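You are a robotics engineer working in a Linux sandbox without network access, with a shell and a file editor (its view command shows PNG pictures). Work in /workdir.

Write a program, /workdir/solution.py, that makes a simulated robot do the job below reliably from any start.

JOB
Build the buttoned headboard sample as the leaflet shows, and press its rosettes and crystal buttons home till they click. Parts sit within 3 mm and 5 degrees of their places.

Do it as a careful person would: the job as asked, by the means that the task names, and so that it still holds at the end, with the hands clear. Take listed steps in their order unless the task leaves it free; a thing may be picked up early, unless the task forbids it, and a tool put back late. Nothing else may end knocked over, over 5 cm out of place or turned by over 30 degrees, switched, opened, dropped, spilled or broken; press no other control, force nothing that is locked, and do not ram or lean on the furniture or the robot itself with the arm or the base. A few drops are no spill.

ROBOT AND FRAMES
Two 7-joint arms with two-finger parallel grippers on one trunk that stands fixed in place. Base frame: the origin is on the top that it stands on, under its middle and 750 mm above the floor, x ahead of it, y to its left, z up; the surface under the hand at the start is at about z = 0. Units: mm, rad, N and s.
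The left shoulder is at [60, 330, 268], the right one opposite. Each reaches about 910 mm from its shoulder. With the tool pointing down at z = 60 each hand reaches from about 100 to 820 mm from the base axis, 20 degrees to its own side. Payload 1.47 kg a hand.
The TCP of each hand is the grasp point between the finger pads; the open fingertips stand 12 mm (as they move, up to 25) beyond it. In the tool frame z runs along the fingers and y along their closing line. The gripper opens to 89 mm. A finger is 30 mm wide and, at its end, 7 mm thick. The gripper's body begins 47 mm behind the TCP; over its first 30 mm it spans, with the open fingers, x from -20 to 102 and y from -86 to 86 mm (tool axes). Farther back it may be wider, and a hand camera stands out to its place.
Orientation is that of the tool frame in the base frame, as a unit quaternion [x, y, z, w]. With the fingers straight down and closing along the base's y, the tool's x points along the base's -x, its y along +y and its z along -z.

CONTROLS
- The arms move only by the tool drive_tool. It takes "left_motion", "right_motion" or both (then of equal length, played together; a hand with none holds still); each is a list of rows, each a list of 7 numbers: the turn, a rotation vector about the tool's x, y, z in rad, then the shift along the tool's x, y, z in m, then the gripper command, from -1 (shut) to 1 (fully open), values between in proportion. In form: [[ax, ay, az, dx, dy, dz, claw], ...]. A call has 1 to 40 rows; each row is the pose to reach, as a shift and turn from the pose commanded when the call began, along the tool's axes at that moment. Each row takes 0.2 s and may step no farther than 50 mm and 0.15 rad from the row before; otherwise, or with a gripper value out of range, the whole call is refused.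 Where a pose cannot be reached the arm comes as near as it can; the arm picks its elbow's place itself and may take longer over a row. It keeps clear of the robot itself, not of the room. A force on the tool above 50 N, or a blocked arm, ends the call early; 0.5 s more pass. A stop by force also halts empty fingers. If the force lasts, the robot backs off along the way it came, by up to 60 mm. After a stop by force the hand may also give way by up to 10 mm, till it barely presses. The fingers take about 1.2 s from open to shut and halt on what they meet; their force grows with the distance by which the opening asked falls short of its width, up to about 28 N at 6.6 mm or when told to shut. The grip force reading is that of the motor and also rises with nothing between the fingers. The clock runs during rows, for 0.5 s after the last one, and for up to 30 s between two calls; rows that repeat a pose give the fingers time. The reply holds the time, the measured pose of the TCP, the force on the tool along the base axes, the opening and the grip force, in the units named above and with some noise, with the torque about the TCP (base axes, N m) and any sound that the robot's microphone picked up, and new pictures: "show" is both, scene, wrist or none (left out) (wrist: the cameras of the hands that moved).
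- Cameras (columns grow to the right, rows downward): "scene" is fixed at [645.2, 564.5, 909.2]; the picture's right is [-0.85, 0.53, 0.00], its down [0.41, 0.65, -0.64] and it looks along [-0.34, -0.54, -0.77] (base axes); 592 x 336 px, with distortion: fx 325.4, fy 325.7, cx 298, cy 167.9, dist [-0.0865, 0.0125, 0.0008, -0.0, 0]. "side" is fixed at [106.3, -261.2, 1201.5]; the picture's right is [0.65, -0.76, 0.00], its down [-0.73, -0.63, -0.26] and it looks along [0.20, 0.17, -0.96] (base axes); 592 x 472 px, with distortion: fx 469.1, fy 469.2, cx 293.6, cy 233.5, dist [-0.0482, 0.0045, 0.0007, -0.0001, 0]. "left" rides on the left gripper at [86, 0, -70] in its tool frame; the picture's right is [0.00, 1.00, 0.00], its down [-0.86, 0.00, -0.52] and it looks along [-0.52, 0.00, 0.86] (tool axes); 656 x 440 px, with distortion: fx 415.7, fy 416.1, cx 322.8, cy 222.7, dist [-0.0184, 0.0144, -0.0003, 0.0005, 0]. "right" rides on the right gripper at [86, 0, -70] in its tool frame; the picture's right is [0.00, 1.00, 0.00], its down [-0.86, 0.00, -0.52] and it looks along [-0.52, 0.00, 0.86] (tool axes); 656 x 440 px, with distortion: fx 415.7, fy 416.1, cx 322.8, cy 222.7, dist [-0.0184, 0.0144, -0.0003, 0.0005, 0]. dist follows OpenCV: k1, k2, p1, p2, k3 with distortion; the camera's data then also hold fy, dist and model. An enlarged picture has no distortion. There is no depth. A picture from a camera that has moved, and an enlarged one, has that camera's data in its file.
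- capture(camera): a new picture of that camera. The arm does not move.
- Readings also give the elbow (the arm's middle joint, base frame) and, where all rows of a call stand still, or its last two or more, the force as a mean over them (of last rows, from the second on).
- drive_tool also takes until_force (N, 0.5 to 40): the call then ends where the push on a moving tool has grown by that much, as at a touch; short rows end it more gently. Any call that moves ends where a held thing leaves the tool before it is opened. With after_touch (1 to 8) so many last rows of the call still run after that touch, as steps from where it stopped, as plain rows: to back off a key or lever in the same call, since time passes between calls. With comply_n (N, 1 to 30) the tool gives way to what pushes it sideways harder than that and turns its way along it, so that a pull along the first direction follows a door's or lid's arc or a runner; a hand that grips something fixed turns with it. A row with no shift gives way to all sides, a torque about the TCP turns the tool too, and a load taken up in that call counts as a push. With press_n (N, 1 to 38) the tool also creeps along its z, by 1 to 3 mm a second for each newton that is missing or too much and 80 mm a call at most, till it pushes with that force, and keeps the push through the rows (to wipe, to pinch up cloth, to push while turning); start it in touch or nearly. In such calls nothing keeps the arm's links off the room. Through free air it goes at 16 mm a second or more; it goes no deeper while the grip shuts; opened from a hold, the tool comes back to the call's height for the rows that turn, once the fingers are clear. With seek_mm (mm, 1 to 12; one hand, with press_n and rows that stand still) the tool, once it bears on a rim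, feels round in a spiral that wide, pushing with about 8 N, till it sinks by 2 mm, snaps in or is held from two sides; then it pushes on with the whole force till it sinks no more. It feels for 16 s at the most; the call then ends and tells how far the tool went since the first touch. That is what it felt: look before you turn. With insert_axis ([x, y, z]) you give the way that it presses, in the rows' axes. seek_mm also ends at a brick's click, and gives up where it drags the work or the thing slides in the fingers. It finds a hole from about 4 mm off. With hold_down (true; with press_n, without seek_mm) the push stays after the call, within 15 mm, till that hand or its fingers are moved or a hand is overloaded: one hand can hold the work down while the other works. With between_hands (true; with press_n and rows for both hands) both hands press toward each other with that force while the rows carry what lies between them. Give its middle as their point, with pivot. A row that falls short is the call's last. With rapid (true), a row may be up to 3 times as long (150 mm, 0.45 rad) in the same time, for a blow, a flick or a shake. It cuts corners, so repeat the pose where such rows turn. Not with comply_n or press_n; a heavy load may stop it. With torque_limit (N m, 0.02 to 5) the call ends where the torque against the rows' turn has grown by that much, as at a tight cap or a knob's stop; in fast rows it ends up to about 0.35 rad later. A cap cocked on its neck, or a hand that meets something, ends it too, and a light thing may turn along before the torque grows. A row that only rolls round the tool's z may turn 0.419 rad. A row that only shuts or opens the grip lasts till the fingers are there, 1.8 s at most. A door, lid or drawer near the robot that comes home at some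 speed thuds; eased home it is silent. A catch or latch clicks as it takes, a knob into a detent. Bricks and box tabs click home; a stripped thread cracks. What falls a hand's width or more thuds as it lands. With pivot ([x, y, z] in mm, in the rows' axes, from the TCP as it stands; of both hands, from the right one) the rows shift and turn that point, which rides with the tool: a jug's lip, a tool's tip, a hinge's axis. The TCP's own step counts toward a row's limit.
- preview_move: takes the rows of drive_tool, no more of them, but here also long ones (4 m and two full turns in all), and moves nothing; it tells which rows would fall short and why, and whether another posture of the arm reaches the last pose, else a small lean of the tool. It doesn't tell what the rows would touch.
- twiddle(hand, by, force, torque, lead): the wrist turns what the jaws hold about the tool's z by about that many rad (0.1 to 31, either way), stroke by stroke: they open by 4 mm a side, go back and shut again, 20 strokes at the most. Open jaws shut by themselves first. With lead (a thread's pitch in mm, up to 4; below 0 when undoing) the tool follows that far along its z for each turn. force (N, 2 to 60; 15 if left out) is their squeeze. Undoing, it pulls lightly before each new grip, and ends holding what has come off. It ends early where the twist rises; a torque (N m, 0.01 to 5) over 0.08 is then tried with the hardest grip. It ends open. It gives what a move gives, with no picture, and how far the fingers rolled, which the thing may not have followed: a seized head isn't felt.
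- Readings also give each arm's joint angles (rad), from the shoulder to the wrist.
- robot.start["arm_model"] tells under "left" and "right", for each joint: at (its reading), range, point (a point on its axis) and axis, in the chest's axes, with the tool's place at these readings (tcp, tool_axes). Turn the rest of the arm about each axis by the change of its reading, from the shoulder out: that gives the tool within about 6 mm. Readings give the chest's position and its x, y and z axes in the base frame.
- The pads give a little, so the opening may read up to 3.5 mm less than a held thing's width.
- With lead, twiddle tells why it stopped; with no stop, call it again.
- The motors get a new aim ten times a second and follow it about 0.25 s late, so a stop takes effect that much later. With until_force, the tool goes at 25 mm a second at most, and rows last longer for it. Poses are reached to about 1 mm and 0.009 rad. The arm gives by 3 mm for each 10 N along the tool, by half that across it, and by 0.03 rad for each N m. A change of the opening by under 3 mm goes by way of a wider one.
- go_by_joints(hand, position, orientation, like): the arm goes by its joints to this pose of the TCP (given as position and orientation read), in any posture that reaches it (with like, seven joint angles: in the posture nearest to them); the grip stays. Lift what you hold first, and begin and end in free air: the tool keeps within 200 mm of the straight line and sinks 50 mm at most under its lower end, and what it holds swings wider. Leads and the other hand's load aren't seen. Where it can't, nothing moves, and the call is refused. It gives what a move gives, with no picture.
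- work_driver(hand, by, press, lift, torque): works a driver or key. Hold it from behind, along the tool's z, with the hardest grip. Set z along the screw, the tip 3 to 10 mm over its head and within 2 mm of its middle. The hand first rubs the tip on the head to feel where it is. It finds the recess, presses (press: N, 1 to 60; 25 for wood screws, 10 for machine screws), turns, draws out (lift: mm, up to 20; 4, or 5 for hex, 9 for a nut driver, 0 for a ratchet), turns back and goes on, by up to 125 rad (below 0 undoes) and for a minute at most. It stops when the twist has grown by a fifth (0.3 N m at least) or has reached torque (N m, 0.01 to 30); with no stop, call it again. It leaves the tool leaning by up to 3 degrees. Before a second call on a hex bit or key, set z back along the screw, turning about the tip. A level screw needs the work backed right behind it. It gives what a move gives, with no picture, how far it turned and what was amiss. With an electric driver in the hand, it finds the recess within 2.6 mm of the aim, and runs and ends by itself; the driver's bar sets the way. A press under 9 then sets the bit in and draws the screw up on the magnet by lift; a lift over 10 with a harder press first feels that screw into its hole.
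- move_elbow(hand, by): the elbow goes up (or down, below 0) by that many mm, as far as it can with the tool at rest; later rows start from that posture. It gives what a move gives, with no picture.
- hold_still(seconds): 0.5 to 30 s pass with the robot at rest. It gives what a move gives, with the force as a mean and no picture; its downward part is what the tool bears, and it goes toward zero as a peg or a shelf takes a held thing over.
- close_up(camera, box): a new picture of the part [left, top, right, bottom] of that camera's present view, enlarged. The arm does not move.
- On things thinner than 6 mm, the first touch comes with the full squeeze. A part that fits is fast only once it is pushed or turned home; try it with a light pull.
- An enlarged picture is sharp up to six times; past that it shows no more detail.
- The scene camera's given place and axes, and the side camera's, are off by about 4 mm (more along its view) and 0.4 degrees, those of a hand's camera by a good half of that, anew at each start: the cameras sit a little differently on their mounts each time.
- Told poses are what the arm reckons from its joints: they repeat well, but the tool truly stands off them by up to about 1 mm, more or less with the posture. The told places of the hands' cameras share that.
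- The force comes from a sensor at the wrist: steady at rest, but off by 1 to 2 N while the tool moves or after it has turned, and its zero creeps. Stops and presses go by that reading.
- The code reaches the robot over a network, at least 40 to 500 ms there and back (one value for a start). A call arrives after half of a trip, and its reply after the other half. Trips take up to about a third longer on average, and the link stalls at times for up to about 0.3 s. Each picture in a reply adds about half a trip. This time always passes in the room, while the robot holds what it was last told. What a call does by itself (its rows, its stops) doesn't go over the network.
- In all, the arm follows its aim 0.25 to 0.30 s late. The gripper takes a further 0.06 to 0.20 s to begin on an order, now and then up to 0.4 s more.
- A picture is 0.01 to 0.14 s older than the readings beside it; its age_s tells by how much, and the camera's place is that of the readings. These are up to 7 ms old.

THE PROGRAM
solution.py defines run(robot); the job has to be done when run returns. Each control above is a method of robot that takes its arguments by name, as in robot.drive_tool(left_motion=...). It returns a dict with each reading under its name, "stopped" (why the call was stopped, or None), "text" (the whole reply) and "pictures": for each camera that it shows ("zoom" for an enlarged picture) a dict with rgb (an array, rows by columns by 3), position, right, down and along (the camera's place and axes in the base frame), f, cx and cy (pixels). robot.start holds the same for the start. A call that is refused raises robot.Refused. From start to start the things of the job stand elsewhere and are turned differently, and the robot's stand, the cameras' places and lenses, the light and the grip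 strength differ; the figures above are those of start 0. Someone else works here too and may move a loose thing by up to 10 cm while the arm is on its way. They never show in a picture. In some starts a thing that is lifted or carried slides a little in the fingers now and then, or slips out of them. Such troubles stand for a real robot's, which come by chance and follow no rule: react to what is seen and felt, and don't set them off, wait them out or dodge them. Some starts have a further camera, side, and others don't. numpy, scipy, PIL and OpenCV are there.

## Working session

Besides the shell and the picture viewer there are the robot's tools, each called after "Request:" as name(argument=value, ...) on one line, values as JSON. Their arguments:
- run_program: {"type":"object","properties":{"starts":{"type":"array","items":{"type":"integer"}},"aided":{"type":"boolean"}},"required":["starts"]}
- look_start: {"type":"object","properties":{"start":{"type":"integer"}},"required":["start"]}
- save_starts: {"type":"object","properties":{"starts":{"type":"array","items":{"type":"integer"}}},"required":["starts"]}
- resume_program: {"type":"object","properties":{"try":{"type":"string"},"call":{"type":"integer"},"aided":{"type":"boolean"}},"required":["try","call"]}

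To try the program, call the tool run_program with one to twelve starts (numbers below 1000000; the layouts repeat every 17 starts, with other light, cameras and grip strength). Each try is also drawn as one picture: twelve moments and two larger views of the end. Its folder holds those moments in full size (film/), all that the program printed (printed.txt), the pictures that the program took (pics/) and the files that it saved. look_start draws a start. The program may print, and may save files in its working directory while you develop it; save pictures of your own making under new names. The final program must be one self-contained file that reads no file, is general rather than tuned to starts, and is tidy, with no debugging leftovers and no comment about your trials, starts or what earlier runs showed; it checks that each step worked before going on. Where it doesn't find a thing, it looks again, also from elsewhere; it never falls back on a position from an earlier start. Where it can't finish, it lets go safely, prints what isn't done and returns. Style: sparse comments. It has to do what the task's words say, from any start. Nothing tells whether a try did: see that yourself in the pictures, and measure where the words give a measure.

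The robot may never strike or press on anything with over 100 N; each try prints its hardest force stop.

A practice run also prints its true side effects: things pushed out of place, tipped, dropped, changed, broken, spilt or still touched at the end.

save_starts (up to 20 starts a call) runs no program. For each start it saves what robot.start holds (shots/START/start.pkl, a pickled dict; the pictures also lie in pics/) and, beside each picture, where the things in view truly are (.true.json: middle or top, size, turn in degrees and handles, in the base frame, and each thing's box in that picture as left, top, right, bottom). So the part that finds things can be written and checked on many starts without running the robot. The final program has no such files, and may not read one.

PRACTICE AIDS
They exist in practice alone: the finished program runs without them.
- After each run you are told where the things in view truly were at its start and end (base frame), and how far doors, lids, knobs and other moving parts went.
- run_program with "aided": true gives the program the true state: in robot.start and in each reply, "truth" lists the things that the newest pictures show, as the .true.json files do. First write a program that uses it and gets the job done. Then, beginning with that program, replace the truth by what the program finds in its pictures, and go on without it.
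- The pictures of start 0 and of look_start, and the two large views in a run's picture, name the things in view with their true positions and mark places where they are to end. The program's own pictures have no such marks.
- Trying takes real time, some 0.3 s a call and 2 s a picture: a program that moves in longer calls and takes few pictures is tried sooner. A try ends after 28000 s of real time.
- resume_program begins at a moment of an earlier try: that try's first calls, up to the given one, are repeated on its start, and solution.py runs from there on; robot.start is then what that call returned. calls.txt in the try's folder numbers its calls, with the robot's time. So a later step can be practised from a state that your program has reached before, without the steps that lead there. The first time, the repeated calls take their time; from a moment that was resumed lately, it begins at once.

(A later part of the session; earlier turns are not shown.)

```bash
cd /workdir; cat dev/src/e_*.py dev/src/f_*.py
```

```text
# ---------------------------------------------------------------- fitting outlines to pictures

def within(hull, uv, margin):
    side = np.roll(hull, -1, 0) - hull
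    outward = unit(side[:, ::-1] * (1, -1))
    return (uv @ outward.T - (hull * outward).sum(1)).max(1) < margin


def hidden(view, P, other):
    """Which of the points lie behind the other thing."""
    behind = np.zeros(len(P), bool)
    eye, local = apply(inv(other.T), view.T[:3, 3]), apply(inv(other.T), P)
    for solid, (middle, half, _) in zip(other.shape.solids, other.shape.bounds):
        cuts = (np.array([middle - half - 1, middle + half + 1])[:, None] - eye) / (local - eye + 1e-9)
        enter, leave = cuts.min(0).max(1), cuts.max(0).min(1)
        crossed = (enter < np.minimum(leave, 1)) & (leave > 0)
        if crossed.any():
            solid = apply(other.T, solid)
            behind |= crossed & (P[:, 2] < solid[:, 2].max() - 1) & within(view.hull(solid), view.pix(P), 2)
    return behind


def outline(view, part, others=()):
    """Points on the part's visible silhouette and rims, and the picture's normals there."""
    solids = [apply(part.T, solid) for solid in part.shape.solids]
    points, tangents, eye = [], [], apply(inv(part.T), view.T[:3, 3])
    for solid in solids:
        uv = view.pix(solid).astype(np.float32)
        a = cv2.convexHull(uv, returnPoints=False)[:, 0]
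        b = np.roll(a, -1)
        way = np.r_[0, np.cumsum(np.linalg.norm(uv[b] - uv[a], axis=1).clip(1e-3, 900))]
        at = np.interp(np.arange(1, way[-1], np.clip(way[-1] / 160, 2, 7)), way, np.arange(len(way)))
        i = at.astype(int)
        along = solid[b[i]] - solid[a[i]]
        P = solid[a[i]] + (at - i)[:, None] * along
        shown = np.ones(len(P), bool)
        for other, own in zip(solids, part.shape.solids):
            if other is not solid:
                in_front = np.maximum((P - part.T[:3, 3]) @ part.T[:3, 2], eye[2]) < own[:, 2].min() - 9.5
                shown &= in_front | ~within(view.hull(other), view.pix(P), -0.3)
        points.append(P[shown])
        tangents.append(along[shown])
    if part.T[:3, 2] @ (view.T[:3, 3] - part.middle) > 0:
        for x, y, z, r in part.shape.rims:
            spokes = ring(1, 0, n=24 if r < 8 else 48)
            for solid, own in zip(solids, part.shape.solids):
                if own[:, 2].min() >= z:
                    spokes = spokes[~within(view.hull(solid), view.pix(apply(part.T, (x, y, z) + r * spokes)), 2)]
            points.append(apply(part.T, (x, y, z) + r * spokes))
            tangents.append(spokes @ (part.T[:3, :3] @ rz(PI / 2)).T)
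    for P, along, facing in part.shape.creases:
        shown = (unit(eye - P) * facing).sum(1) > 0.15
        points.append(apply(part.T, P[shown]))
        tangents.append(along[shown] @ part.T[:3, :3].T)
    P, along = np.vstack(points + [np.zeros((0, 3))]), np.vstack(tangents + [np.zeros((0, 3))])
    uv = view.pix(P)
    shown = sample(view.clear, uv)[:, 0] > 0.99
    for other in others:
        if other is not part and apart(other.T, part.T) < 60 + (other.shape.size.max() + part.shape.size.max()) / 2:
            shown &= ~hidden(view, P, other)
    along = view.pix(P + 0.1 * unit(along)) - uv
    return P[shown], unit(along[shown, ::-1] * (1, -1))


def edge_strength(view, at, normals):
    """How strongly the picture changes along the normals, at a table of pixels."""
    gx, gy = (sample(slope, at) for slope in slopes(view))
    across = ((gx * normals[..., :1] + gy * normals[..., 1:]) ** 2).sum(2)
    return across ** 1.5 / ((gx * gx + gy * gy).sum(2) + 1e-9)


def read_edges(views, parts, others, frame, span, reach):
    """For outline points: pixels moved by each freedom of `frame`, and the edge profile across the outline."""
    rates, profiles = [np.zeros((0, len(np.flatnonzero(span))))], [np.zeros((0, len(reach)))]
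    for view, part in product(views, parts):
        P, normals = outline(view, part, others)
        if len(P):
            uv = view.pix(P)
            nudges = [frame @ twist(0.01 * step) @ inv(frame) for step in np.diag(span) if step.any()]
            rates.append(np.stack([((view.pix(apply(D, P)) - uv) * normals).sum(1) * 100 for D in nudges], 1))
            profiles.append(edge_strength(view, uv[:, None] + reach[:, None] * normals[:, None], normals[:, None]))
    return np.vstack(rates), np.vstack(profiles)


def search_edges(rates, profiles):
    """The move, in units of the span, that lays most of the outline on edges."""
    rng, middle = np.random.default_rng(0), profiles.shape[1] // 2
    votes = profiles / (profiles + 0.03)
    best = np.zeros(rates.shape[1])
    spread = np.sqrt((rates ** 2).sum(1).mean())
    for scale in (1.0, 0.4, 0.15):
        field = gaussian_filter1d(votes, max(0.6, 0.09 * scale * spread), axis=1, mode='constant')
        moves = best + scale * rng.uniform(-1, 1, (1200, len(best))) * np.linspace(0, 1, 1200)[:, None] ** 0.15
        at = np.clip(np.rint(rates @ moves.T).astype(int) + middle, 0, 2 * middle)
        best = moves[(np.take_along_axis(field, at, 1).mean(0) - 0.01 * (moves ** 2).mean(1)).argmax()]
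    return best


def fit(views, parts, span, others=(), frame=None, search=True):
    """Moves the parts as one onto the pictures' edges, by about `span` (shift and turn in `frame`) at the most.

    Returns the move, the share of the outline that then lies on edges, and the number of outline points in view.
    """
    frame = pose(parts[0].middle) if frame is None else frame
    span, moved, share, count = np.array(span, float), np.zeros(6), 0.0, 0
    near = np.arange(-2.5, 2.6, 0.5)
    for stage in range(0 if search else 1, 4):
        D = frame @ twist(moved) @ inv(frame)
        shifted = {part: Part(part.kind, D @ part.T) for part in parts}
        rates, profiles = read_edges(views, shifted.values(), [shifted.get(p, p) for p in others], D @ frame, span,
                                     near if stage else np.arange(-48.0, 49))
        count = len(rates)
        if count < 20:
            return np.eye(4), 0.0, count
        if stage == 0:
            step = search_edges(rates[::1 + count // 700], profiles[::1 + count // 700])
        else:
            peak = (profiles * np.exp(-near ** 2 / 18))[:, 1:-1].argmax(1) + 1
            a, b, c = (profiles[np.arange(count), peak + k] for k in (-1, 0, 1))
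            gap = near[peak] + 0.25 * np.clip((c - a) / np.maximum(2 * b - a - c, 1e-6), -1, 1)
            trust = b ** 2 / (b ** 2 + 0.02 ** 2) * ((b >= a) & (b >= c))
            step = np.zeros(rates.shape[1])
            for _ in range(6):
                weight = trust / (1 + ((gap - rates @ step) / 0.7) ** 2)
                step = np.linalg.solve(rates.T @ (rates * weight[:, None]) + 4 * np.eye(len(step)),
                                       rates.T @ (weight * gap) - 4 * moved[span > 0] / span[span > 0])
            share = np.mean(trust / (1 + ((gap - rates @ step) / 1.5) ** 4))
        moved[span > 0] += step * span[span > 0]
    return frame @ twist(moved) @ inv(frame), share, count


def standing(kind, middle, axis, spin=0.0):
    """A round part with its middle here and this axis."""
    lean, toward = np.arccos(np.clip(axis[2], -1, 1)), np.arctan2(axis[1], axis[0])
    return Part(kind, pose(middle, rz(toward) @ ry(lean) @ rz(spin - toward)) @ pose(-Part(kind, np.eye(4)).middle))


def edge_matcher(view, middle, shifts, pitch=0.5):
    """Gives a function that sums the edges along a small part's outline, for each shift of the part from `middle`."""
    centre = view.pix(middle)
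    pixels = np.linalg.norm(view.pix(middle + pitch * view.T[:3, 0]) - centre)
    cells = np.rint((view.pix(middle + shifts) - centre) / pixels).astype(int)
    slide, room = np.abs(cells).max(), int(50 / pitch)
    at = centre + np.mgrid[-slide - room:slide + room + 1, -slide - room:slide + room + 1].T * pixels
    field = np.array([edge_strength(view, at, normal[:2]) for normal in ring(1, 0, n=16)[:8]], np.float32)
    field = np.array([cv2.GaussianBlur(layer / (layer + 0.03), (0, 0), 1.1) for layer in field]) * sample(view.clear, at)
    windows = sliding_window_view(field - field.mean(0), (2 * slide + 1,) * 2, (1, 2))

    def match(part):
        P, normals = outline(view, part)
        turn = np.rint(np.arctan2(*normals.T[::-1]) * 8 / PI).astype(int) % 8
        u, v = np.clip(np.rint((view.pix(P) - centre) / pixels).astype(int) + room, 0, 2 * room).T
        return windows[turn, v, u].sum(0)[tuple((cells + slide).T[::-1])], len(P)
    return match


def seek(views, kind, middle, axes, shifts):
    """Matches a round part to the pictures with each of the axes; gives the scored poses, the best first."""
    matchers, matches = [edge_matcher(view, middle, shifts) for view in views], []
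    for axis in axes:
        for spin in np.arange(4 if kind == 'crystal' and axis[2] > -0.2 else 1) * PI / 24:
            sums, counts = zip(*(match(standing(kind, middle, axis, spin)) for match in matchers))
            scores = sum(sums) / np.sqrt(len(views) * 200 * max(sum(counts), 1))
            matches.append(standing(kind, middle + shifts[scores.argmax()], axis, spin))
            matches[-1].score = scores.max()
    return sorted(matches, key=lambda match: -match.score)


def axes_near(axis, angle, step):
    axes = directions(int(4 * PI / step ** 2))
    return axes[axes @ axis > np.cos(angle)]


def any_round_pose(views, guess, others):
    """How a round part near the guess lies, whichever way that is."""
    kind, shifts = 'crystal' if guess.kind == 'button' else guess.kind, lattice([(-22, 22)] * 3, 1.3)
    room = np.min([Obstacles([other]).distances(guess.middle + shifts, slice(None)).min(0) for other in others], 0)
    shifts = shifts[room >= min(3, room.max())]
    matches, fits = seek(views, kind, guess.middle, directions(300), shifts), []
    for _ in range(3):
        axis = matches[0].T[:3, 2]
        part = seek(views, kind, matches[0].middle, axes_near(axis, 0.25, 0.08), lattice([(-7, 7)] * 3, 0.6))[0]
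        D, share, _ = fit(views, [part], (1.5, 1.5, 1.5, 0.08, 0.08, 0.05), others, pose(part.middle, part.T[:3, :3]), False)
        fits.append(Part(guess.kind, D @ part.T, share * np.sqrt(part.score / (0.16 if kind == 'crystal' else 0.3))))
        matches = [match for match in matches if match.T[:3, 2] @ axis < 0.9]
        trace('   round', fits[-1].middle, 'lean %.0f match %.3f share %.2f' % (np.degrees(part.lean), part.score, share))  #dbg
    return max(fits, key=lambda part: part.score)


def follow_button(view, button, axes, shifts, others=()):
    """The button as one picture shows it, with one of the axes and shifts; scored by its facets' match."""
    seen = seek([view], 'crystal', button.middle, axes, shifts)[0]
    rays = pose(seen.middle, least_turn((0, 0, 1), unit(view.T[:3, 3] - seen.middle)))
    D, _, _ = fit([view], [seen], (0.5, 0.5, 0, 0.05, 0.05, 0.05), others, rays, False)
    seen = Part('button', D @ seen.T, seen.score)
    trace('   follow', seen.middle - button.middle, 'turn %.3f match %.3f' % (np.arccos(min(1, seen.T[:3, 2] @ button.T[:3, 2])), seen.score))  #dbg
    turn = least_turn(button.T[:3, 2], seen.T[:3, 2]) if button.T[:3, 2] @ seen.T[:3, 2] < np.cos(0.05) else np.eye(3)
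    return Part('button', button.moved(seen.middle, turn).T, seen.score)


# ---------------------------------------------------------------- finding things

CELL = 3.0
WALNUT, BEECH = ((0.075, -0.005), (0.36, 0.26)), ((0.14, 0.17), (0.36, 0.45))
TINTS = {'teal pad': ((-0.3, -0.05), (-0.75, -0.1)), 'pink pad': ((0.17, -0.08), (0.5, -0.12)), 'stile': WALNUT, 'rail': WALNUT,
         'rosette': BEECH, 'holder': BEECH, 'board': ((0.08, 0.2), (0.24, 0.42))}


def ramp(x, low, high):
    return np.clip((x - low) / (high - low), 0, 1)


def likeness(view, kind):
    """Per pixel, how much it looks like that kind: by its tint (from glared to deep), or for a crystal by its facets."""
    if kind not in view.layers:
        light, tint = map(np.float32, view.tones)
        colour = np.linalg.norm(tint, axis=2)
        if kind == 'button':
            facets = np.sqrt(np.abs(cv2.cornerMinEigenVal(light, 9)))
            layer = ramp(facets, 0.012, 0.045) * ramp(cv2.blur(colour, (5, 5)), 0.3, 0.15)
        else:
            pale, deep = np.float32(TINTS[kind])
            depth = np.clip((tint - pale) @ (deep - pale) / ((deep - pale) ** 2).sum(), 0, 1)
            off = np.linalg.norm(tint - pale - depth[..., None] * (deep - pale), axis=2)
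            layer = ramp(off / (0.03 + 0.25 * colour), 1.3, 0.8)
        if kind == 'rosette':
            hue = cv2.blur(np.arctan2(tint[..., 0], tint[..., 1]), (3, 3))
            layer *= ramp(hue, 0.51, 0.6) * ramp(hue, 0.94, 0.8)
        view.layers[kind] = np.uint8(255 * layer)
    return view.layers[kind]


def unexplained(view, known):
    """Where the picture shows neither the fingers nor a thing already found."""
    mask = view.clear.copy()
    for part in known:
        for solid in part.shape.solids:
            solid = apply(part.T, solid)
            if apply(inv(view.T), solid)[:, 2].max() > 50:
                cv2.fillConvexPoly(mask, np.round(view.hull(solid)).astype(np.int32), 0)
    return mask


def plan_view(views, masks, kind, grid, heights):
    """How well the pictures agree that something of this kind fills the column between the heights, cell by cell."""
    total, weight = np.zeros(grid.shape[:2]), np.full(grid.shape[:2], 0.02)
    for view, mask in zip(views, masks):
        away = np.linalg.norm(grid - view.T[:3, 3], axis=2)
        at = [view.pix(grid + (0, 0, z)) for z in heights]
        w = np.min([sample(mask, uv) for uv in at], 0) * (away < 700) * (300 / np.maximum(away, 200)) ** 2
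        total += w * np.min([sample(likeness(view, kind), uv) for uv in at], 0)
        weight += w
    return np.float32(total / weight)


def template(kind, yaw):
    """Weights that favour the part's footprint and penalise the band around it."""
    length, width = SHAPES[kind].size[:2]
    n = int(np.hypot(length, width) / 2 / CELL) + 6
    x, y = np.mgrid[-n:n + 1, -n:n + 1] * CELL
    if kind in ROUND:
        r = np.hypot(x, y) - length / 2
        zones = (r < -4, (r > 5) & (r < 13))
    else:
        u, v = np.abs(x * np.cos(yaw) + y * np.sin(yaw)) - length / 2, np.abs(y * np.cos(yaw) - x * np.sin(yaw)) - width / 2
        zones = ((u < -2) & (v < -2), (u < 0) * v * (v > 0) * (v < 13), (v < 0) * u * (u > 0) * (u < 17))
    return np.float32(zones[0] / zones[0].sum() - sum(zone / zone.sum() for zone in zones[1:]) * 0.7 / (len(zones) - 1))


def peaks(score, least, most):
    tops = np.argwhere((score >= cv2.dilate(score, np.ones((9, 9)))) & (score > least))
    return sorted(map(tuple, tops), key=lambda at: -score[at])[:most]


def best_views(views, masks, part, most=3):
    """The pictures that show most of the part, from near and from above, each with its mask."""
    points = apply(part.T, face(part.kind))
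    rays = [view.T[:3, 3] - part.middle for view in views]
    worth = [max(0, sample(mask, view.pix(points)).mean() - 0.4) ** 2 * ray[2] / (ray @ ray)
             for view, mask, ray in zip(views, masks, rays)]
    return [(views[i], masks[i]) for i in np.argsort(worth)[::-1][:most] if worth[i] > max(worth) / 5 > 0]


@lru_cache(None)
def face(kind):
    length, width, height = SHAPES[kind].size
    if kind in ROUND:
        return turned((3, height - 3), (8, height - 4))
    return box(np.linspace(-0.48, 0.48, 25) * length, np.linspace(-0.3, 0.3, 4) * width, (0.6 * height,))


def resemblance(view, mask, part, least=0.6):
    """How far the part's face looks as it should, and stops where it should."""
    def alike(points, least):
        uv = view.pix(apply(part.T, points))
        shown = sample(mask, uv)
        return (shown * sample(likeness(view, part.kind), uv)).sum() / max(shown.sum(), least * len(uv))

    length, _, height = part.shape.size
    ends = [box(end * (length / 2 + np.arange(22, 41, 6)), (-8, 0, 8), (height / 2,)) for end in (-1, 1)]
    return alike(face(part.kind), least) ** 2 * (1 - 0.5 * max(alike(end, 1) for end in ends) * (part.kind not in ROUND))


def confirm(views, masks, guess, known):
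    """Fits a guess to each good picture in turn; gives the best fit, scored by the best two."""
    span = (7, 7, 0, 0, 0, 0 if guess.kind in ROUND else 0.05)
    fits = []
    for view, mask in best_views(views, masks, guess):
        D, share, _ = fit([view], [guess], span, known)
        part = Part(guess.kind, D @ guess.T)
        part.score = share * resemblance(view, mask, part)
        fits.append(part)
    if not fits:
        return Part(guess.kind, guess.T)
    best = max(fits, key=lambda part: part.score - 0.08 * fits.index(part))
    scores = sorted(part.score for part in fits)[-2:]
    return Part(guess.kind, best.T, guess.score * (np.mean(scores) + scores[-1]) / 2 * (0.85 if len(fits) == 1 else 1))


def guesses(views, masks, kind, low, high, floors, most):
    """Places between the corners where the pictures' colours suggest this kind, standing at one of the heights."""
    x, y = np.mgrid[low[0]:high[0]:CELL, low[1]:high[1]:CELL]
    grid, top = np.dstack([x, y, 0 * x]), SHAPES[kind].size[2]
    score, best = np.zeros(x.shape, np.float32), np.zeros(x.shape + (2,))
    for z in floors:
        seen = plan_view(views, masks, kind, grid, (z + 45,) if kind == 'button' else (z + 0.2 * top, z + 0.9 * top))
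        for yaw in np.radians(np.arange(-90, 90, 180 if kind in ROUND else 3)):
            match = cv2.filter2D(seen, -1, template(kind, yaw), borderType=cv2.BORDER_CONSTANT) * (0.95 if z else 1)
            best[match > score], score = (z, yaw), np.maximum(match, score)
    return [Part(kind, flat(x[at], y[at], *best[at]), score[at]) for at in peaks(score, 0.15, most)]


def find(views, wanted, known, low, high):
    """The wanted things (kinds, with repeats) that stand on the table between the corners, apart from those known."""
    hiding = [part for part in known if 'button' not in wanted or part.kind == 'button' or part.shape.size[2] > 50]
    masks = [unexplained(view, hiding) for view in views]
    rough = [guess for kind in set(wanted) for guess in guesses(views, masks, kind, low, high, (0,), 2 * len(wanted) + 6)]
    found, wanted = [], list(wanted)
    rated = [(confirm(views, masks, guess, known), guess, 0) for guess in rough if guess.score > 0.3]
    while rated:
        rated.sort(key=lambda entry: entry[0].score)
        part, guess, rated_at = rated.pop()
        if part.score < 0.1 or part.kind not in wanted:
            continue
        if rated_at < len(found):
            rated.append((confirm(views, masks, guess, known + found), guess, len(found)))
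        else:
            found.append(part)
            masks = [mask & unexplained(view, [part]) for view, mask in zip(views, masks)]
    return found


def lookalikes(kind, things):
    """The things that could be taken for this kind, or that are tall enough to hide it."""
    return [thing for thing in things if thing.shape.size[2] > 50 or TINTS.get(thing.kind, thing.kind) == TINTS.get(kind, kind)]


def suspects(views, kind, known, low, high):
    """Where a part that has fallen may lie, on the table or on other things."""
    masks = [unexplained(view, lookalikes(kind, known)) for view in views]
    return guesses(views, masks, kind, low, high, (-30, -15, 0, 12) if kind == 'button' else (0, 18, 36), 12)


def match_colour(views, part, others, span, frame):
    """Moves a bar or pad, by up to `span` in `frame`, till it covers most of its own colour."""
    fields = [np.float32((likeness(view, part.kind) / 255 - 0.45) * (unexplained(view, lookalikes(part.kind, others)) > 0))[::2, ::2]
              for view in views]

    def moved(x):
        return frame @ twist(x * span) @ inv(frame) @ part.T

    def loss(x):
        points, total = apply(moved(x), part.shape.points), 0.0
        for view, field in zip(views, fields):
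            mask = cv2.fillConvexPoly(np.zeros(field.shape, np.uint8), np.int32(view.hull(points) * 8), 1, shift=4)
            total -= field[mask > 0].sum()
        return total

    best = differential_evolution(loss, [(-1, 1)] * 6, popsize=7, maxiter=60, tol=0.002, x0=np.zeros(6), seed=0, polish=False)
    return Part(part.kind, moved(best.x))


def any_long_pose(views, guess, others):
    """How a bar or pad near the guess lies, on whichever side that is."""
    board, fits = Obstacles([other for other in others if other.kind == 'board']), []

    def sunk(part):
        return max(0, -part.lowest, -board.gap(apply(part.T, part.shape.points)))

    for side in (0, PI / 2):
        start = guess.moved(guess.middle, Rotation.from_rotvec(side * guess.T[:3, 0]).as_matrix())
        rough = match_colour(views, start, others, (50, 25, 30, 0.8, 0.4, 0.25), pose(guess.middle, guess.T[:3, :3]))
        along = rough.T[:3, 0]
        level = -wrap(4 * np.arctan2(*rough.T[2, 1:3])) / 4
        for roll, flip in product((level, 0, -0.25, 0.25), (0, PI)):
            start = rough.moved(rough.middle, Rotation.from_rotvec((roll + flip) * along).as_matrix())
            start.T = raised(start.T, sunk(start))
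            D, share, _ = fit(views, [start], (5, 4, 4, 0.15, 0.03, 0.02), others, pose(start.middle, rough.T[:3, :3]))
            fits.append(Part(guess.kind, D @ start.T))
            fits[-1].score = share - 0.04 * max(0, sunk(fits[-1]) - 2)
    part = max(fits, key=lambda part: part.score)
    trace('   long', [round(max([float(p.score) for p in fits if p.upper_side % 4 == k], default=0), 2) for k in range(4)], [round(float(resemblance(view, view.clear, part, 0.3)), 2) for view in views])  #dbg
    part.score *= ramp(np.median([resemblance(view, view.clear, part, 0.3) for view in views]), 0.15, 0.7)
    return part


def in_fingers(view, load):
    """How the load lies between the fingers, after it may have slid down or swung; None if it can't be made out."""
    held, across = Part(load.kind, view.tool @ load.T), view.tool[:3, 1]
    frame = pose(held.middle, square_up([np.cross(across, (0, 0, 1)), across, (0, 0, 1)]))
    if held.kind == 'button':
        axes = Rotation.from_rotvec(np.outer(np.arange(-0.8, 0.81, 0.04), across)).apply(held.T[:3, 2])
        seen = follow_button(view, held, axes, lattice(((0, 0), (-1, 1), (-9, 2)), 0.5) @ frame[:3, :3].T)
        return inv(view.tool) @ seen.T if seen.score > 0.1 else None

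    def fitted(part):
        span = (0, 1, 5, 0, 0.1, 0) if part.kind in ROUND else (5 * (part.kind not in BARS), 1.5, 5, 0.02, 0.1, 0.015)
        D, share, _ = fit([view], [part], span, frame=frame)
        return Part(part.kind, D @ part.T, share)

    seen = fitted(held)
    trace('   fingers %.2f' % seen.score)  #dbg
    if seen.score < (0.55 if held.kind in ROUND else 0.75):
        pivot = pose(apply(view.tool, (0, 0, fingertip(view.opening) - 7)), frame[:3, :3])
        swings = product(np.arange(-0.6, 0.61, 0.15), (0, -6))
        others = [fitted(Part(held.kind, pivot @ twist([0, 0, slide, 0, swing, 0]) @ inv(pivot) @ held.T)) for swing, slide in swings]
        trace('   swung', [round(float(part.score), 2) for part in others])  #dbg
        seen = max([seen] + others, key=lambda part: part.score + 0.1 * (part is seen))
    return inv(view.tool) @ seen.T if seen.score > 0.4 else None


def find_leaflet(views, board):
    """The leaflet leans on its stand behind the board."""
    fits = []
    for x, y in product((145, 170), (-45, 0, 45)):
        leaflet = Part('leaflet', pose(board.T[:3, 3] + (x, y, 0), ry(PI / 6)))
        facing = [view for view in views if apply(inv(view.T), leaflet.T[:3, 3])[2] > 100]
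        D, share, _ = fit(facing, [leaflet], (14, 25, 0, 0, 0, 0.09), frame=pose(leaflet.T[:3, 3]))
        fits.append(Part('leaflet', D @ leaflet.T, share))
    best = max(fits, key=lambda leaflet: leaflet.score)
    return best if best.score > 0.4 else Part('leaflet', pose(board.T[:3, 3] + (145, 0, 0), ry(PI / 6)))


def unblocked(camera, spots):
    """Which spots none of the robot's columns hides from the camera."""
    rays, shown = spots[:, :2] - camera[:2, 3], np.ones(len(spots), bool)
    for column in ROBOT[:3]:
        to = column.T[:2, 3] - camera[:2, 3]
        nearest = np.clip(rays @ to / (rays ** 2).sum(1), 0, 1)[:, None] * rays
        shown &= np.linalg.norm(nearest - to, axis=1) > np.minimum(68, np.linalg.norm(rays - to, axis=1) - 1)
    return shown


def in_sight(camera, spots):
    """Which spots a hand's camera would see well from this pose, past its shut fingers."""
    d = apply(inv(camera), spots)
    u, v = np.abs(d[:, 0]) / np.maximum(d[:, 2], 1), d[:, 1] / np.maximum(d[:, 2], 1)
    return (u < 0.7) & (np.abs(v) < 0.46) & ((u > 0.2) | (v < 0.06)) & (np.linalg.norm(d, axis=1) < 580) & unblocked(camera, spots)
```

```bash
cd /workdir; cat dev/src/g_*.py dev/src/h_*.py dev/src/i_*.py
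```

```text
# ---------------------------------------------------------------- arms

UPPER_ARM, FOREARM, WRIST = np.array([52.5, 0, 293.0]), np.array([-77.5, 0, 342.5]), np.array([-76.0, 0, 246.8])
FLANGE, EASY_WRIST = np.diag([-1.0, -1.0, 1.0]), np.array([0, 0, 0, 0, 0, PI / 2, 0])


class Arm:
    """Kinematics of one arm, and the choice among the postures that reach a pose."""

    def __init__(self, model, chest):
        self.shoulder = np.array(model['point'][0]) + np.round(chest)
        self.low, self.high = np.array(model['range']).T
        up = np.sign(model['axis'][0][2])
        self.sign = np.array([up, 1, up, 1, up, 1, up])

    def joints_at(self, q):
        """Elbow, wrist and the tool's axes and place for joint angles q."""
        q = (q * self.sign).T
        upper = rz(q[0]) @ ry(q[1]) @ rz(q[2])
        fore = upper @ ry(q[3])
        hand = fore @ rz(q[4]) @ ry(q[5])
        elbow = self.shoulder + upper @ UPPER_ARM
        wrist = elbow + fore @ FOREARM
        return elbow, wrist, hand @ rz(q[6]) @ FLANGE, wrist + hand @ WRIST

    def postures(self, T):
        q7 = np.radians(np.arange(-171, 172, 3.0))
        hand = T[:3, :3] @ FLANGE @ rz(-q7)
        wrist = T[:3, 3] - self.shoulder - hand @ WRIST
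        a, b = np.linalg.norm(UPPER_ARM), np.linalg.norm(FOREARM)
        bend = ((wrist ** 2).sum(1) - a * a - b * b) / (2 * a * b)
        q4 = np.arccos(np.clip(bend, -1, 1)) + np.arctan2(*UPPER_ARM[::2]) - np.arctan2(*FOREARM[::2])
        in_fore = ry(-q4) @ UPPER_ARM + FOREARM
        in_hand = np.einsum('nji,nj->ni', hand, wrist)
        ok = np.tile((np.abs(bend) < 0.985) & (np.abs(in_hand[:, 1]) < np.abs(in_fore[:, 0])), 2)
        if not ok.any():
            return np.zeros((0, 7))
        q5 = np.arcsin(np.clip(-in_hand[:, 1] / in_fore[:, 0], -1, 1))
        q5 = np.r_[q5, wrap(PI - q5)][ok]
        q4, q7, hand, in_fore, in_hand = (np.concatenate([v, v])[ok] for v in (q4, q7, hand, in_fore, in_hand))
        q6 = wrap(np.arctan2(np.cos(q5) * in_fore[:, 0], in_fore[:, 2]) - np.arctan2(in_hand[:, 0], in_hand[:, 2]))
        upper = hand @ ry(-q6) @ rz(-q5) @ ry(-q4)
        k = np.where(upper[:, 2, 0] < 0, 1.0, -1.0)
        q1, q3 = np.arctan2(k * upper[:, 1, 2], k * upper[:, 0, 2]), np.arctan2(k * upper[:, 2, 1], -k * upper[:, 2, 0])
        q = np.stack([q1, k * np.arccos(np.clip(upper[:, 2, 2], -1, 1)), q3, q4, q5, q6, q7], 1) * self.sign
        return q[((q > self.low + 0.05) & (q < self.high - 0.05)).all(1)]

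    def strain(self, q):
        elbow, wrist, _, _ = self.joints_at(q)
        e, w = (elbow - self.shoulder).T, (wrist - self.shoulder).T
        sideways = (e[0] * w[1] - e[1] * w[0]) / np.maximum(np.hypot(w[0], w[1]), 1)
        near_end = np.maximum(0, 0.35 - np.minimum(q - self.low, self.high - q))
        return ((sideways / 130) ** 2 + 15 * (near_end ** 2).sum(1) + 0.15 * q[:, 2] ** 2 + 0.8 * (np.abs(q[:, 4]) > 1.5)
                + 20 * np.maximum(0, 0.95 - q[:, 3]) ** 2 + 20 * np.maximum(0, 0.3 - np.abs(q[:, 5])) ** 2
                + np.maximum(0, 100 - e[2]) / 20 + 3 * np.maximum(0, -0.8 - q[:, 1]))

    def best_posture(self, T, then=None, like=None, slack=1.4):
        """The easiest posture at T and its strain; from it the tool can go straight to `then`, and the wrist lies as in `like`."""
        first = self.postures(T) if np.linalg.norm(T[:3, 3] - self.shoulder) < 900 else np.zeros((0, 7))
        if like is not None:
            first = first[(np.abs(first[:, 4] - like[4]) < slack) & (first[:, 5] * like[5] > 0)]
        last = self.postures(then) if then is not None and len(first) else first
        if not len(last):
            return None, np.inf
        steps = np.linalg.norm(first[:, None] - last[None], axis=2)
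        strain = (self.strain(first) + self.strain(last)[steps.argmin(1)]) / 2 + 8 * np.maximum(0, steps.min(1) - 0.9)
        return first[strain.argmin()], strain.min()


# ---------------------------------------------------------------- choosing grasps

TRAVEL_HEIGHT, STEEPEST, STAND_OFF = 160.0, 1.2, pose((0, 0, -90))
BITES = {'stile': (15, 8.5), 'rail': (15, 8.5), 'rosette': (14, 9), 'pink pad': (15,), 'teal pad': (15,), 'button': (5.5,)}
# Where a fallen part can be held (height along its axis, width), and the leans that it can be laid down with (lean, cost).
HOLDS = {'button': ((BUTTON_HEAD, 30), (10, 6)), 'rosette': ((7, 28),)}
RESTS = {'button': ((0, 0.5), (1.24, 0), (1.4, 0.3), (1.57, 3), (2.57, 9)),
         'rosette': ((0, 0), (0.4, 0.3), (1.35, 5.5), (1.55, 5), (PI, 14))}
# Ways to push, with shut fingers or with one finger's edge: (opening, turn, the TCP's offset to the side).
PUSHERS = [(0, turn, 0) for turn in (-PI / 2, PI / 2, 0, PI)] + list(product((85,), (0, PI), (-47, 47)))
# How high the fingers must stay at a seat, and how far over it a part begins to go in.
SURFACE = {'stile': BOARD_TOP, 'rail': BOARD_TOP, 'rosette': FRAME_TOP, 'pink pad': FRAME_TOP, 'teal pad': PAD_TOP - 2,
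           'button': PAD_TOP}
ENTRY = {'stile': 29, 'rail': 20, 'rosette': 11, 'pink pad': 18, 'teal pad': 23, 'button': 33}


@dataclass
class Plan:
    """How a hand takes a part; `grip` is the part's pose in the tool's axes."""
    hand: object
    part: Part
    grip: np.ndarray
    width: int
    opening: float
    posture: np.ndarray
    cost: float


def clear_of_robot(T):
    """The pose, moved up and away from the nearest of the robot's columns till the hand has room to swing."""
    column = min(ROBOT[:3], key=lambda part: apart(part.T, T)).T
    for _ in range(8):
        if apart(column, T) > 300 or COLUMNS.hand_gap(T, 44) > 16:
            break
        T = pose((*10 * (T - column)[:2, 3] / apart(column, T), 6)) @ T
    return T


def way_out(T):
    """From a grasp: up, back along the fingers, and on to the height of travel."""
    lifted = raised(T, 30)
    backed = lifted @ pose((0, 0, -50))
    return [T, lifted, backed, clear_of_robot(raised(backed, max(0, TRAVEL_HEIGHT - backed[2, 3])))]


def slant(T):
    return np.arccos(np.clip(-T[2, 2], -1, 1))


def lowest_finger(T, *openings):
    return min(apply(T, finger_points(round(opening)))[:, 2].min() for opening in openings)


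def plain_grips(part):
    """Ways to hold a part from its upper side, as (awkwardness, the tool's pose in the part's axes, width)."""
    _, width, height = np.round(part.shape.size)
    frame = pose((0, 0, height / 2)) @ rolled(-part.upper_side * PI / 2)
    width, height = (height, width) if part.upper_side % 2 else (width, height)
    spins, shifts, tilts, rolls = (0, PI), np.arange(-45, 46, 15), np.arange(-3, 4) * 0.15, (0,)
    if part.kind in ROUND:
        spins, shifts = np.arctan2(part.T[2, 1], part.T[2, 0]) + np.arange(24) * PI / 12, (0, -7, 7)
    elif part.studied:
        shifts, rolls = [shift for shift in range(-75, 76, 15) if abs(shift) < part.shape.size[0] / 2 - 20], (0, -0.2, 0.2)
    if part.kind == 'button':
        tilts = np.arange(-6, 7) * 0.15
    for spin, tilt, roll, shift, bite in product(spins, tilts, rolls, shifts, BITES[part.kind]):
        R, depth = rolled(roll)[:3, :3] @ downward(spin, tilt), bite - FINGER_HALF * abs(np.sin(tilt))
        if part.kind == 'button':
            tip = (0, 0, BUTTON_HEAD - height / 2) + R @ (shift, 0, bite + abs(tilt) * 2)
        elif part.kind != 'rosette':
            tip = (shift, 0, height / 2 - depth)
        elif depth > 7:
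            tip = (0, 0, height / 2 - depth) + shift * R[:, 0]
        else:
            continue
        tool = frame @ pose(tip - fingertip(width) * R[:, 2], R)
        if slant(part.T @ tool) < 1.0 and lowest_finger(part.T @ tool, width) > 1.5:
            off = abs(abs(shift) - 30 * bool(part.upper_side)) / (12 if part.kind in ROUND else 30)
            yield 4 * abs(tilt) + 15 * abs(roll) + 1.5 * slant(part.T @ tool) + off + (BITES[part.kind][0] - bite) / 6, tool, width


def fallen_grips(part):
    """The same for a round part on its side or its head."""
    across, floor = np.arctan2(part.T[2, 1], part.T[2, 0]), min(part.lowest, 1) if part.lowest < 5 else part.lowest - 3
    for spin, tilt, (height, width) in product(across + np.arange(24) * PI / 12, np.arange(-21, 21) * 0.15, HOLDS[part.kind]):
        R, on_stem = downward(spin, tilt), width < 10
        T = part.T @ pose(R=R)
        if slant(T) > STEEPEST or abs(T[2, 1]) > 0.55 or on_stem and abs(tilt) < 1.2:
            continue
        bite = 6 + 6 * np.cos(tilt) ** 3 if on_stem else 5.5
        for shift in (0, -3, 3, -6, 6, -9, 9):
            tool = pose((0, 0, height) + R @ (shift, 0, bite - fingertip(width)), R)
            if lowest_finger(part.T @ tool, width, width + 16) > max(floor, 0) + 1.5:
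                yield 1.7 * slant(T) ** 2 + 2 * abs(T[2, 1]) + abs(shift) / 9 + 0.5 * on_stem, tool, width
                break


def centred(kind, grip):
    """The grip once the closing fingers have squared the part up between them."""
    middle = Part(kind, grip).middle
    face = grip[1, :3] * (1, 1, 0) if kind in ROUND else np.round(grip[1, :3])
    turn = Rotation.from_rotvec(np.cross(grip[:3, :3] @ face / np.linalg.norm(face), (0, 1, 0))).as_matrix()
    return pose(middle * (1, 0, 1), turn) @ pose(-middle) @ grip


def cramped(gap):
    return np.inf if gap < 1.2 else 3 * max(0.0, 1 - gap / 9) ** 2


def crowding(T):
    """The robot keeps a hand off its own body as if the fingers were wide open."""
    return 8 * ramp(COLUMNS.gap(apply(T, [(0, -50, 0), (0, 50, 0)])), 34, 22)


def pick_room(obstacles, part, grip, width):
    """The cost of the lack of room for this grasp, and the opening to come in with."""
    way = way_out(part.T @ inv(grip))
    options = [(cramped(obstacles.hand_gap(way[0], width + more)) + cost, width + more) for more, cost in ((16, 0), (11, 0.3), (6, 1))]
    cost, opening = min(options)
    if np.isfinite(cost):
        steps = [raised(way[0], 15), way[1], way[2], way[3]]
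        cost = max(cost, cramped(min(obstacles.hand_gap(T, opening) for T in steps)))
        cost += cramped(8 + min(obstacles.gap(apply(T @ grip, part.shape.cloud)) for T in steps[1:]))
    return cost, opening


def put_choice(arm, like, obstacles, grip, width, goals, limit=np.inf):
    """The cheapest of the goals (cost, pose) for a part held like this: (cost, pose, posture)."""
    best = (np.inf, None, None)
    for cost, goal in sorted(goals, key=lambda goal: goal[0]):
        if cost < min(best[0] - 0.3, limit):
            way = way_out(goal @ inv(grip))
            posture, strain = arm.best_posture(way[-1], way[0], like)
            if strain < 6 and cost + strain < best[0]:
                cost += strain + cramped(min(obstacles.hand_gap(T, width + 10) for T in way))
                best = min(best, (cost, goal, posture), key=lambda option: option[0])
    return best


def best_plan(hands, part, pick_obstacles, put_obstacles, goals, barred):
    """The cheapest way to bring the part to one of the poses that goals(grip, width) offers, or None."""
    best, fallen = None, part.kind in ROUND and part.lean > 0.6
    for awkward, tool, width in sorted((fallen_grips if fallen else plain_grips)(part), key=lambda way: way[0]):
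        T, grip = part.T @ tool, inv(tool)
        offered = goals(grip, width) if awkward < (best.cost if best else 24) else []
        for hand in hands if offered else ():
            limit = best.cost - 0.1 if best else 24
            failed = [np.linalg.norm(turn_between(T, U)) for other, U in barred if other is hand and apart(T, U) < 25]
            if min(failed, default=PI) < 0.35:
                continue
            posture, strain = hand.arm.best_posture(way_out(T)[-1], T)
            cost = awkward + strain + crowding(T) + 0.3 * hand.parked + hand.effort(part.middle) / 2 + 1.2 * len(failed)
            if strain > 6 or cost + min(goal[0] for goal in offered) > limit:
                continue
            room, opening = pick_room(pick_obstacles, part, grip, width)
            cost += room + put_choice(hand.arm, posture, put_obstacles, grip, width, offered, limit - cost - room)[0]
            if cost < limit:
                best = Plan(hand, part, grip, width, opening, posture, cost)
    return best


def best_sweep(hands, part, obstacles):
    """A push that brings a hemmed-in part into the open, or at least stirs it: (hand, opening, start, way, posture)."""
    cloud, ground, options = apply(raised(part.T, 2), part.shape.cloud), np.array([*part.middle[:2], part.lowest]), []
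    headings, girdle, room = np.arange(180) * PI / 90, turned((28, 5), (42, 5)), min(obstacles.gap(cloud), 0)
    if room < -9:
        return None
    if part.kind not in ROUND:
        headings = yaw_of(part.T) + np.add.outer((0, PI), (0, -0.05, 0.05, -0.15, 0.15)).ravel()
        girdle = np.vstack([slab(length, part.shape.size[1] + more, 5) for length, more in product((0, 40, 80, 120), (20, 48))])
    for heading, length in product(headings, range(40, 201, 20)):
        way = length * rz(heading)[:, 0]
        hemmed = obstacles.distances(apply(flat(*ground + way, yaw_of(part.T)), girdle), slice(None)).min(0) < 1
        blocked = any(obstacles.gap(cloud + share * way) < room - 1.5 for share in np.linspace(0, 1, 15))
        if length == 40 or not blocked:
            options.append((20 * blocked + 10 * hemmed.mean() + length / 100 + max(0, unit(way) @ part.T[:3, 2]), heading, way))

    @lru_cache(None)
    def starts(heading):
        behind, found = ((cloud - ground) @ rz(heading)[:, 0]).min() - 18, []
        heights = [z for z in (5, 11, 18, 28) if z < np.ptp(cloud[:, 2]) - 5]
        for z, (opening, turn, middle), aside in product(heights, PUSHERS, (0, -3, 3, -6, 6)):
            start = pose(ground + rz(heading) @ (behind, middle + aside, z + fingertip(opening)), downward(heading + turn))
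            if all(obstacles.hand_gap(T, opening) > 2 for T in way_out(start)):
                found.append((opening, start))
        return sorted(found, key=lambda option: option[0])

    for _, heading, way in sorted(options, key=lambda option: option[0]):
        for opening, start in starts(heading):
            if all(obstacles.hand_gap(pose(share * way) @ start, opening) > 2 for share in np.linspace(1, 0, 15)):
                for hand in sorted(hands, key=lambda hand: hand.effort(ground)):
                    posture, strain = hand.arm.best_posture(way_out(start)[3], pose(way) @ start)
                    if strain < 3:
                        return hand, opening, start, way, posture


def meetings(giver, taker, obstacles):
    """Where a hand can offer a bar or pad so that the other gets it by its top: (pose, posture, the taker's plan)."""
    load, options = giver.load, []
    _, width, height = np.round(load.shape.size)
    along = inv(load.T)[0, 3]
    shifts = [shift for shift in (along - 65, along + 65) if abs(shift) < max(70, abs(along))]
    grips = [inv(pose((shift, 0, height - 15 + fingertip(width)), downward(spin))) for shift, spin in product(shifts, (0, PI))]
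    for x, y, z, yaw, roll in product((300, 380), (-70, 0, 70), (240, 320), np.arange(12) * PI / 6, np.arange(-4, 5) * PI / 8):
        part = Part(load.kind, flat(x, y, z, yaw) @ rolled(roll))
        offer = part.T @ inv(load.T)
        inward = (offer[1, 2] + part.T[1, 2]) * taker.side
        if offer[2, 2] > 0.2 or inward < 0.8 or obstacles.gap(apply(offer, giver.points)) < 35:
            continue
        posture, strain = giver.arm.best_posture(offer, like=giver.joints, slack=2)
        for grip in grips if strain < 4 else ():
            T = part.T @ inv(grip)
            own, more = taker.arm.best_posture(T @ STAND_OFF, T, EASY_WRIST, 2)
            if more < 4 and obstacles.hand_gap(T @ STAND_OFF, 89) > 25:
                options.append((offer, posture, Plan(taker, part, grip, width, width + 26, own, strain + more - inward)))
    return sorted(options, key=lambda option: option[2].cost)


def release_height(kind, T, width):
    """How high over its seat a part is let go, if the tool is at T with the part home."""
    return max(SURFACE[kind] + 1 - lowest_finger(T, width), 2.5 if kind in ROUND else -1)


def seat_goals(board, seat):
    """A seat's poses that look alike; those are cheap in which the camera hangs over the board's inside."""
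    poses = [board.T @ seat.T @ flat(0, 0, 0, spin) for spin in (np.arange(12) * PI / 6 if seat.kind in ROUND else (0, PI))]
    inward = board.T[:2, 3] - poses[0][:2, 3]

    def goals(grip, width):
        release = release_height(seat.kind, poses[0] @ inv(grip), width)
        if slant(inv(grip)) > 0.8 or abs(inv(grip)[0, 3]) > 58 or release > ENTRY[seat.kind] - 3:
            return []
        if seat.kind not in ROUND:
            return [(0.0, T) for T in poses]
        return [(0.7 * abs(0.3 + (T @ inv(grip))[:2, 0] @ inward / 160) + 1.2 * max(0, release - 8), T) for T in poses]
    return goals


def rest_goals(hands, obstacles, kind, spots):
    """Poses on free spots of the table in which a part can be laid down, to be taken anew."""
    length, width, _ = SHAPES[kind].size
    ground, places = slab(length + 40, width + 60, 5, 30), {}
    for lean, cost in RESTS.get(kind, ((0, 0),)):
        options = []
        for (x, y), yaw in product(spots, np.arange(12) * PI / 6):
            again = pose((x, y, 30), downward(yaw, -min(lean, 1.05) * (lean > 0.6)))
            room = min(obstacles.gap(apply(flat(x, y, 0, yaw), lattice(zip(ground.min(0), ground.max(0)), 20))),
                       obstacles.hand_gap(raised(again, 10), 44))
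            if room > 3:
                strains = sorted(min(hand.arm.best_posture(way_out(again)[-1], again)[1], 6) for hand in hands)
                options.append((cost + cramped(room / 2) + strains[0] + 0.15 * strains[1], flat(x, y, 0, yaw)))
        places[lean] = sorted(options, key=lambda option: option[0])[:30]

    def goals(grip, held):
        offered = []
        for lean, side in product(places, (-1, 1)):
            if kind in ROUND:
                lying = Part(kind, pose(R=ry(lean) @ rz(side * PI / 2 - np.arctan2(grip[1, 1], grip[1, 0]))))
            else:
                lying = Part(kind, flat(0, 0, 0, PI * (side > 0)) @ rolled(Part(kind, pose(R=downward(0)) @ grip).upper_side * PI / 2))
            lying = lying.moved((0, 0, lying.middle[2] - lying.lowest))
            drop = max(0, 1.5 - lowest_finger(lying.T @ inv(grip), held))
            T = raised(lying.T, drop) @ inv(grip)
            if drop < 11 and slant(T) < STEEPEST and apply(T, body_points(44))[:, 2].min() > 10:
                offered += [(cost + 0.15 * drop + 1.5 * slant(T) ** 2, place @ T @ grip) for cost, place in places[lean]]
        return offered
    return goals


# ---------------------------------------------------------------- moving a hand

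class Setback(Exception):
    """A step went otherwise than it should; `lost` is a part that has to be looked for, where it last was."""

    def __init__(self, text, lost=None):
        super().__init__(text)
        self.lost = lost


class Hand:
    """One arm and its gripper; `load` is the part that it holds, in the tool's axes, and `width` how thick it is there."""

    def __init__(self, robot, name, sounds):
        self.robot, self.name, self.sounds = robot, name, sounds
        self.arm = Arm(robot.start['arm_model'][name], robot.start['chest position'])
        self.side = np.sign(self.arm.shoulder[1])
        self.offset, self.balance = np.eye(4), WhiteBalance()
        self.balance.learn(robot.start['pictures'][name]['rgb'])
        self.claw, self.load, self.width, self.parked = 1.0, None, 0, False
        self.read(robot.start)

    def read(self, reply):
        def get(key):
            return np.array(reply[f'{self.name}_{key}'], float)

        self.T = pose(get('position'), Rotation.from_quat(get('orientation')).as_matrix())
        self.joints, self.force, self.opening = get('joint angles'), get('ft_force'), float(get('opening'))
        self.stopped = reply.get('stopped')
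        self.torque = get('ft_torque') * 1000  #dbg
        self.sounds += [sound for sound in ('pop', 'snap') if sound in str(reply.get('heard', ''))]
        if self.load and self.opening < max(self.width - 6, 0.3 * self.width):
            lost, self.load = self.held, None
            raise Setback(f'the {lost.kind} slipped out', lost)

    @property
    def held(self):
        return Part(self.load.kind, self.T @ self.load.T)

    @property
    def points(self):
        """Points all over the hand and its load, in the tool's axes."""
        load = [apply(self.load.T, self.load.shape.cloud)] if self.load else []
        return np.vstack([finger_points(round(self.opening))[::5], body_points(round(self.opening))] + load)

    def rows(self, poses, step):
        rows, last = [], self.T
        for T in poses:
            shift, turn = T[:3, 3] - last[:3, 3], turn_between(last, T)
            count = int(max(np.linalg.norm(shift) / step, np.linalg.norm(turn) / 0.1)) + 1
            for share in np.arange(1, count + 1) / count:
                row = inv(self.T) @ pose(last[:3, 3] + share * shift, last[:3, :3] @ Rotation.from_rotvec(share * turn).as_matrix())
                rows.append([*Rotation.from_matrix(row[:3, :3]).as_rotvec().tolist(), *(row[:3, 3] / 1000).tolist(), self.claw])
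            last = T
        return rows

    def move(self, *poses, step=30.0, **options):
        """Goes straight from pose to pose; tells whether it was stopped."""
        rows = self.rows(poses, step)
        self.parked = False
        self.read(self.robot.drive_tool(**{f'{self.name}_motion': rows[:40]}, **options))
        if len(rows) > 40 and not self.stopped:
            return self.move(poses[-1], step=step, **options)
        return bool(self.stopped)

    def reaches(self, *poses):
        reply = self.robot.preview_move(**{f'{self.name}_motion': self.rows(poses, 30)[:40]})
        'every row is in reach' in reply['text'] or trace('preview', reply['text'][:300])  #dbg
        return 'every row is in reach' in reply['text']

    def settle(self, T, within=0.5):
        for _ in range(4):
            if apart(self.T, T) < within and np.linalg.norm(turn_between(self.T, T)) < 0.008 * within:
                return
            self.move(pose(self.T[:3, 3] + 0.8 * (T[:3, 3] - self.T[:3, 3]), T[:3, :3]))

    def open_to(self, opening):
        claw = float(np.clip(2 * opening / FULL_OPENING - 1, -1, 1))
        if claw != self.claw:
            self.claw = claw
            self.move(self.T)

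    def release(self):
        self.load = None
        self.open_to(self.width + 10)
        self.move(raised(self.T, 20), step=5)
        self.move(raised(self.T, 60))

    def lay_down(self):
        """Goes straight down till the load rests on what is there, and lets go."""
        drop = min(self.held.lowest + 1.5, lowest_finger(self.T, self.width) - 1.5)
        self.move(raised(self.T, -drop), step=max(2, drop / 35), until_force=4)
        self.release()

    def look(self):
        picture = self.robot.capture(camera=self.name)['pictures'][self.name]
        if self.T[2, 3] > 280:
            self.balance.learn(picture['rgb'])
        return View({**picture, 'rgb': self.balance.corrected(picture['rgb'])}, self.offset, self.opening)

    def free_way(self, obstacles, start, end):
        """Whether the hand and its load stay clear while the joints turn evenly from one posture to the other."""
        count = int(np.abs(end - start).max() / 0.1) + 3
        _, _, axes, places = self.arm.joints_at(np.linspace(start, end, count))
        if places[:, 2].min() < min(places[0, 2], places[-1, 2]) - 40:
            return False
        for things, margin in ((obstacles, 25), (COLUMNS, 15)):
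            gaps = [things.gap(apply(pose(p, R), self.points)) for p, R in zip(places, axes)]
            if min(gaps) < min(gaps[0] - 3, gaps[-1] - 3, margin):
                return False
        return True

    def swing(self, T, posture):
        try:
            reply = self.robot.go_by_joints(hand=self.name, position=T[:3, 3].tolist(), like=posture.tolist(),
                                            orientation=Rotation.from_matrix(T[:3, :3]).as_quat().tolist())
        except self.robot.Refused:
            self.refusals = getattr(self, 'refusals', 0) + 1; self.refusals < 30 and trace('refused', self.T[:3, 3], self.joints, T[:3, 3], posture)  #dbg
            return False
        self.parked = False
        self.read(reply)
        return not self.stopped

    def travel(self, obstacles, T, posture):
        """Goes to T by the joints, over a stop on the way if need be; tells whether it got there."""
        if self.free_way(obstacles, self.joints, posture) and self.swing(T, posture):
            return True
        middle = (self.joints + posture) / 2
        _, _, axes, place = (value[0] for value in self.arm.joints_at(middle[None]))
        halfway = [pose((*place[:2] + (ahead, 0), height), axes) for ahead, height in product((0, 90), (240, 320))]
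        stops = [(U, self.arm.best_posture(U, like=posture)[0]) for U in halfway] + [stop[1:] for stop in self.lookouts]
        stops = [(U, q) for U, q in stops if q is not None and (not self.load or q[5] * self.joints[5] > 0)]
        for U, between in sorted(stops, key=lambda stop: np.abs(stop[1] - middle).sum())[:40]:
            if min(things.gap(apply(U, self.points)) for things in (obstacles, COLUMNS)) < 30:
                continue
            if self.free_way(obstacles, self.joints, between) and self.free_way(obstacles, between, posture):
                trace('via', U[:3, 3])  #dbg
                if self.swing(U, between):
                    return self.swing(T, posture)
        return False

    def lower(self, floor):
        """Lowers the load till the tool is at this height, giving way to chamfers; stops where it lands on a flat."""
        self.read(self.robot.hold_still(seconds=0.5))
        rest = self.force
        while self.T[2, 3] > floor + 0.7 and self.move(raised(self.T, floor - self.T[2, 3]), step=1.2, until_force=4):
            touch, push = self.T[2, 3], np.zeros(3)
            for _ in range(12):
                give = 0.6 * push[:2] / max(1, np.linalg.norm(push[:2]) / 1.4)
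                self.move(*[flat(*give, -0.9) @ self.T] * 3)
                push = self.force - rest
                trace('      step %.1f' % (self.T[2, 3] - floor), self.T[:2, 3], push)  #dbg
                if push[2] > 5.5 or self.T[2, 3] < floor + 0.7:
                    return
                if self.T[2, 3] < touch - 2 and push[2] < 1.5:
                    break
            else:
                return

    def bed(self, floor, outward):
        """Pushes a bar home that is on its dowels, bearing outward on them so that the laps clear each other."""
        for out, along in ((2, 0), (1.5, 1.2), (1, -2.4), (1.5, 1.2), (-3, 0)):
            lifted = raised(self.T, 2.5)
            aside = pose(out * outward + along * np.cross(outward, (0, 0, 1))) @ lifted
            self.move(lifted, aside, raised(aside, floor - aside[2, 3]), step=1, until_force=12)
            trace('   bed %.1f' % (self.T[2, 3] - floor), self.T[:2, 3] - lifted[:2, 3], self.force, self.stopped)  #dbg
            if self.T[2, 3] < floor + 2.5:
                return True
        return False

    def effort(self, p):
        """How hard a place is to work at: far from this arm's shoulder, or near the other's."""
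        own, other = (np.linalg.norm(p[:2] - self.arm.shoulder[:2] * (1, side)) for side in (1, -1))
        return (max(0, own - 580) / 90) ** 2 + (max(0, 290 - other) / 60) ** 2

    def station(self, bearing, distance, turn, height=300.0):
        """A pose given from the shoulder, with angles counted away from the other arm."""
        bearing, turn = self.side * np.radians([bearing, turn])
        return pose((*self.arm.shoulder[:2] + distance * np.array([np.cos(bearing), np.sin(bearing)]), height), downward(bearing + turn))

    @cached_property
    def lookouts(self):
        """Easy places high over the table, as (strain, pose, posture)."""
        poses = [self.station(*place) for place in product(range(-75, 106, 15), (300, 380, 460), range(30, 360, 30))]
        stops = [(*self.arm.best_posture(T), T) for T in poses if T[0, 3] < 520]
        return [(strain, T, posture) for posture, strain, T in stops if strain < 1]
```

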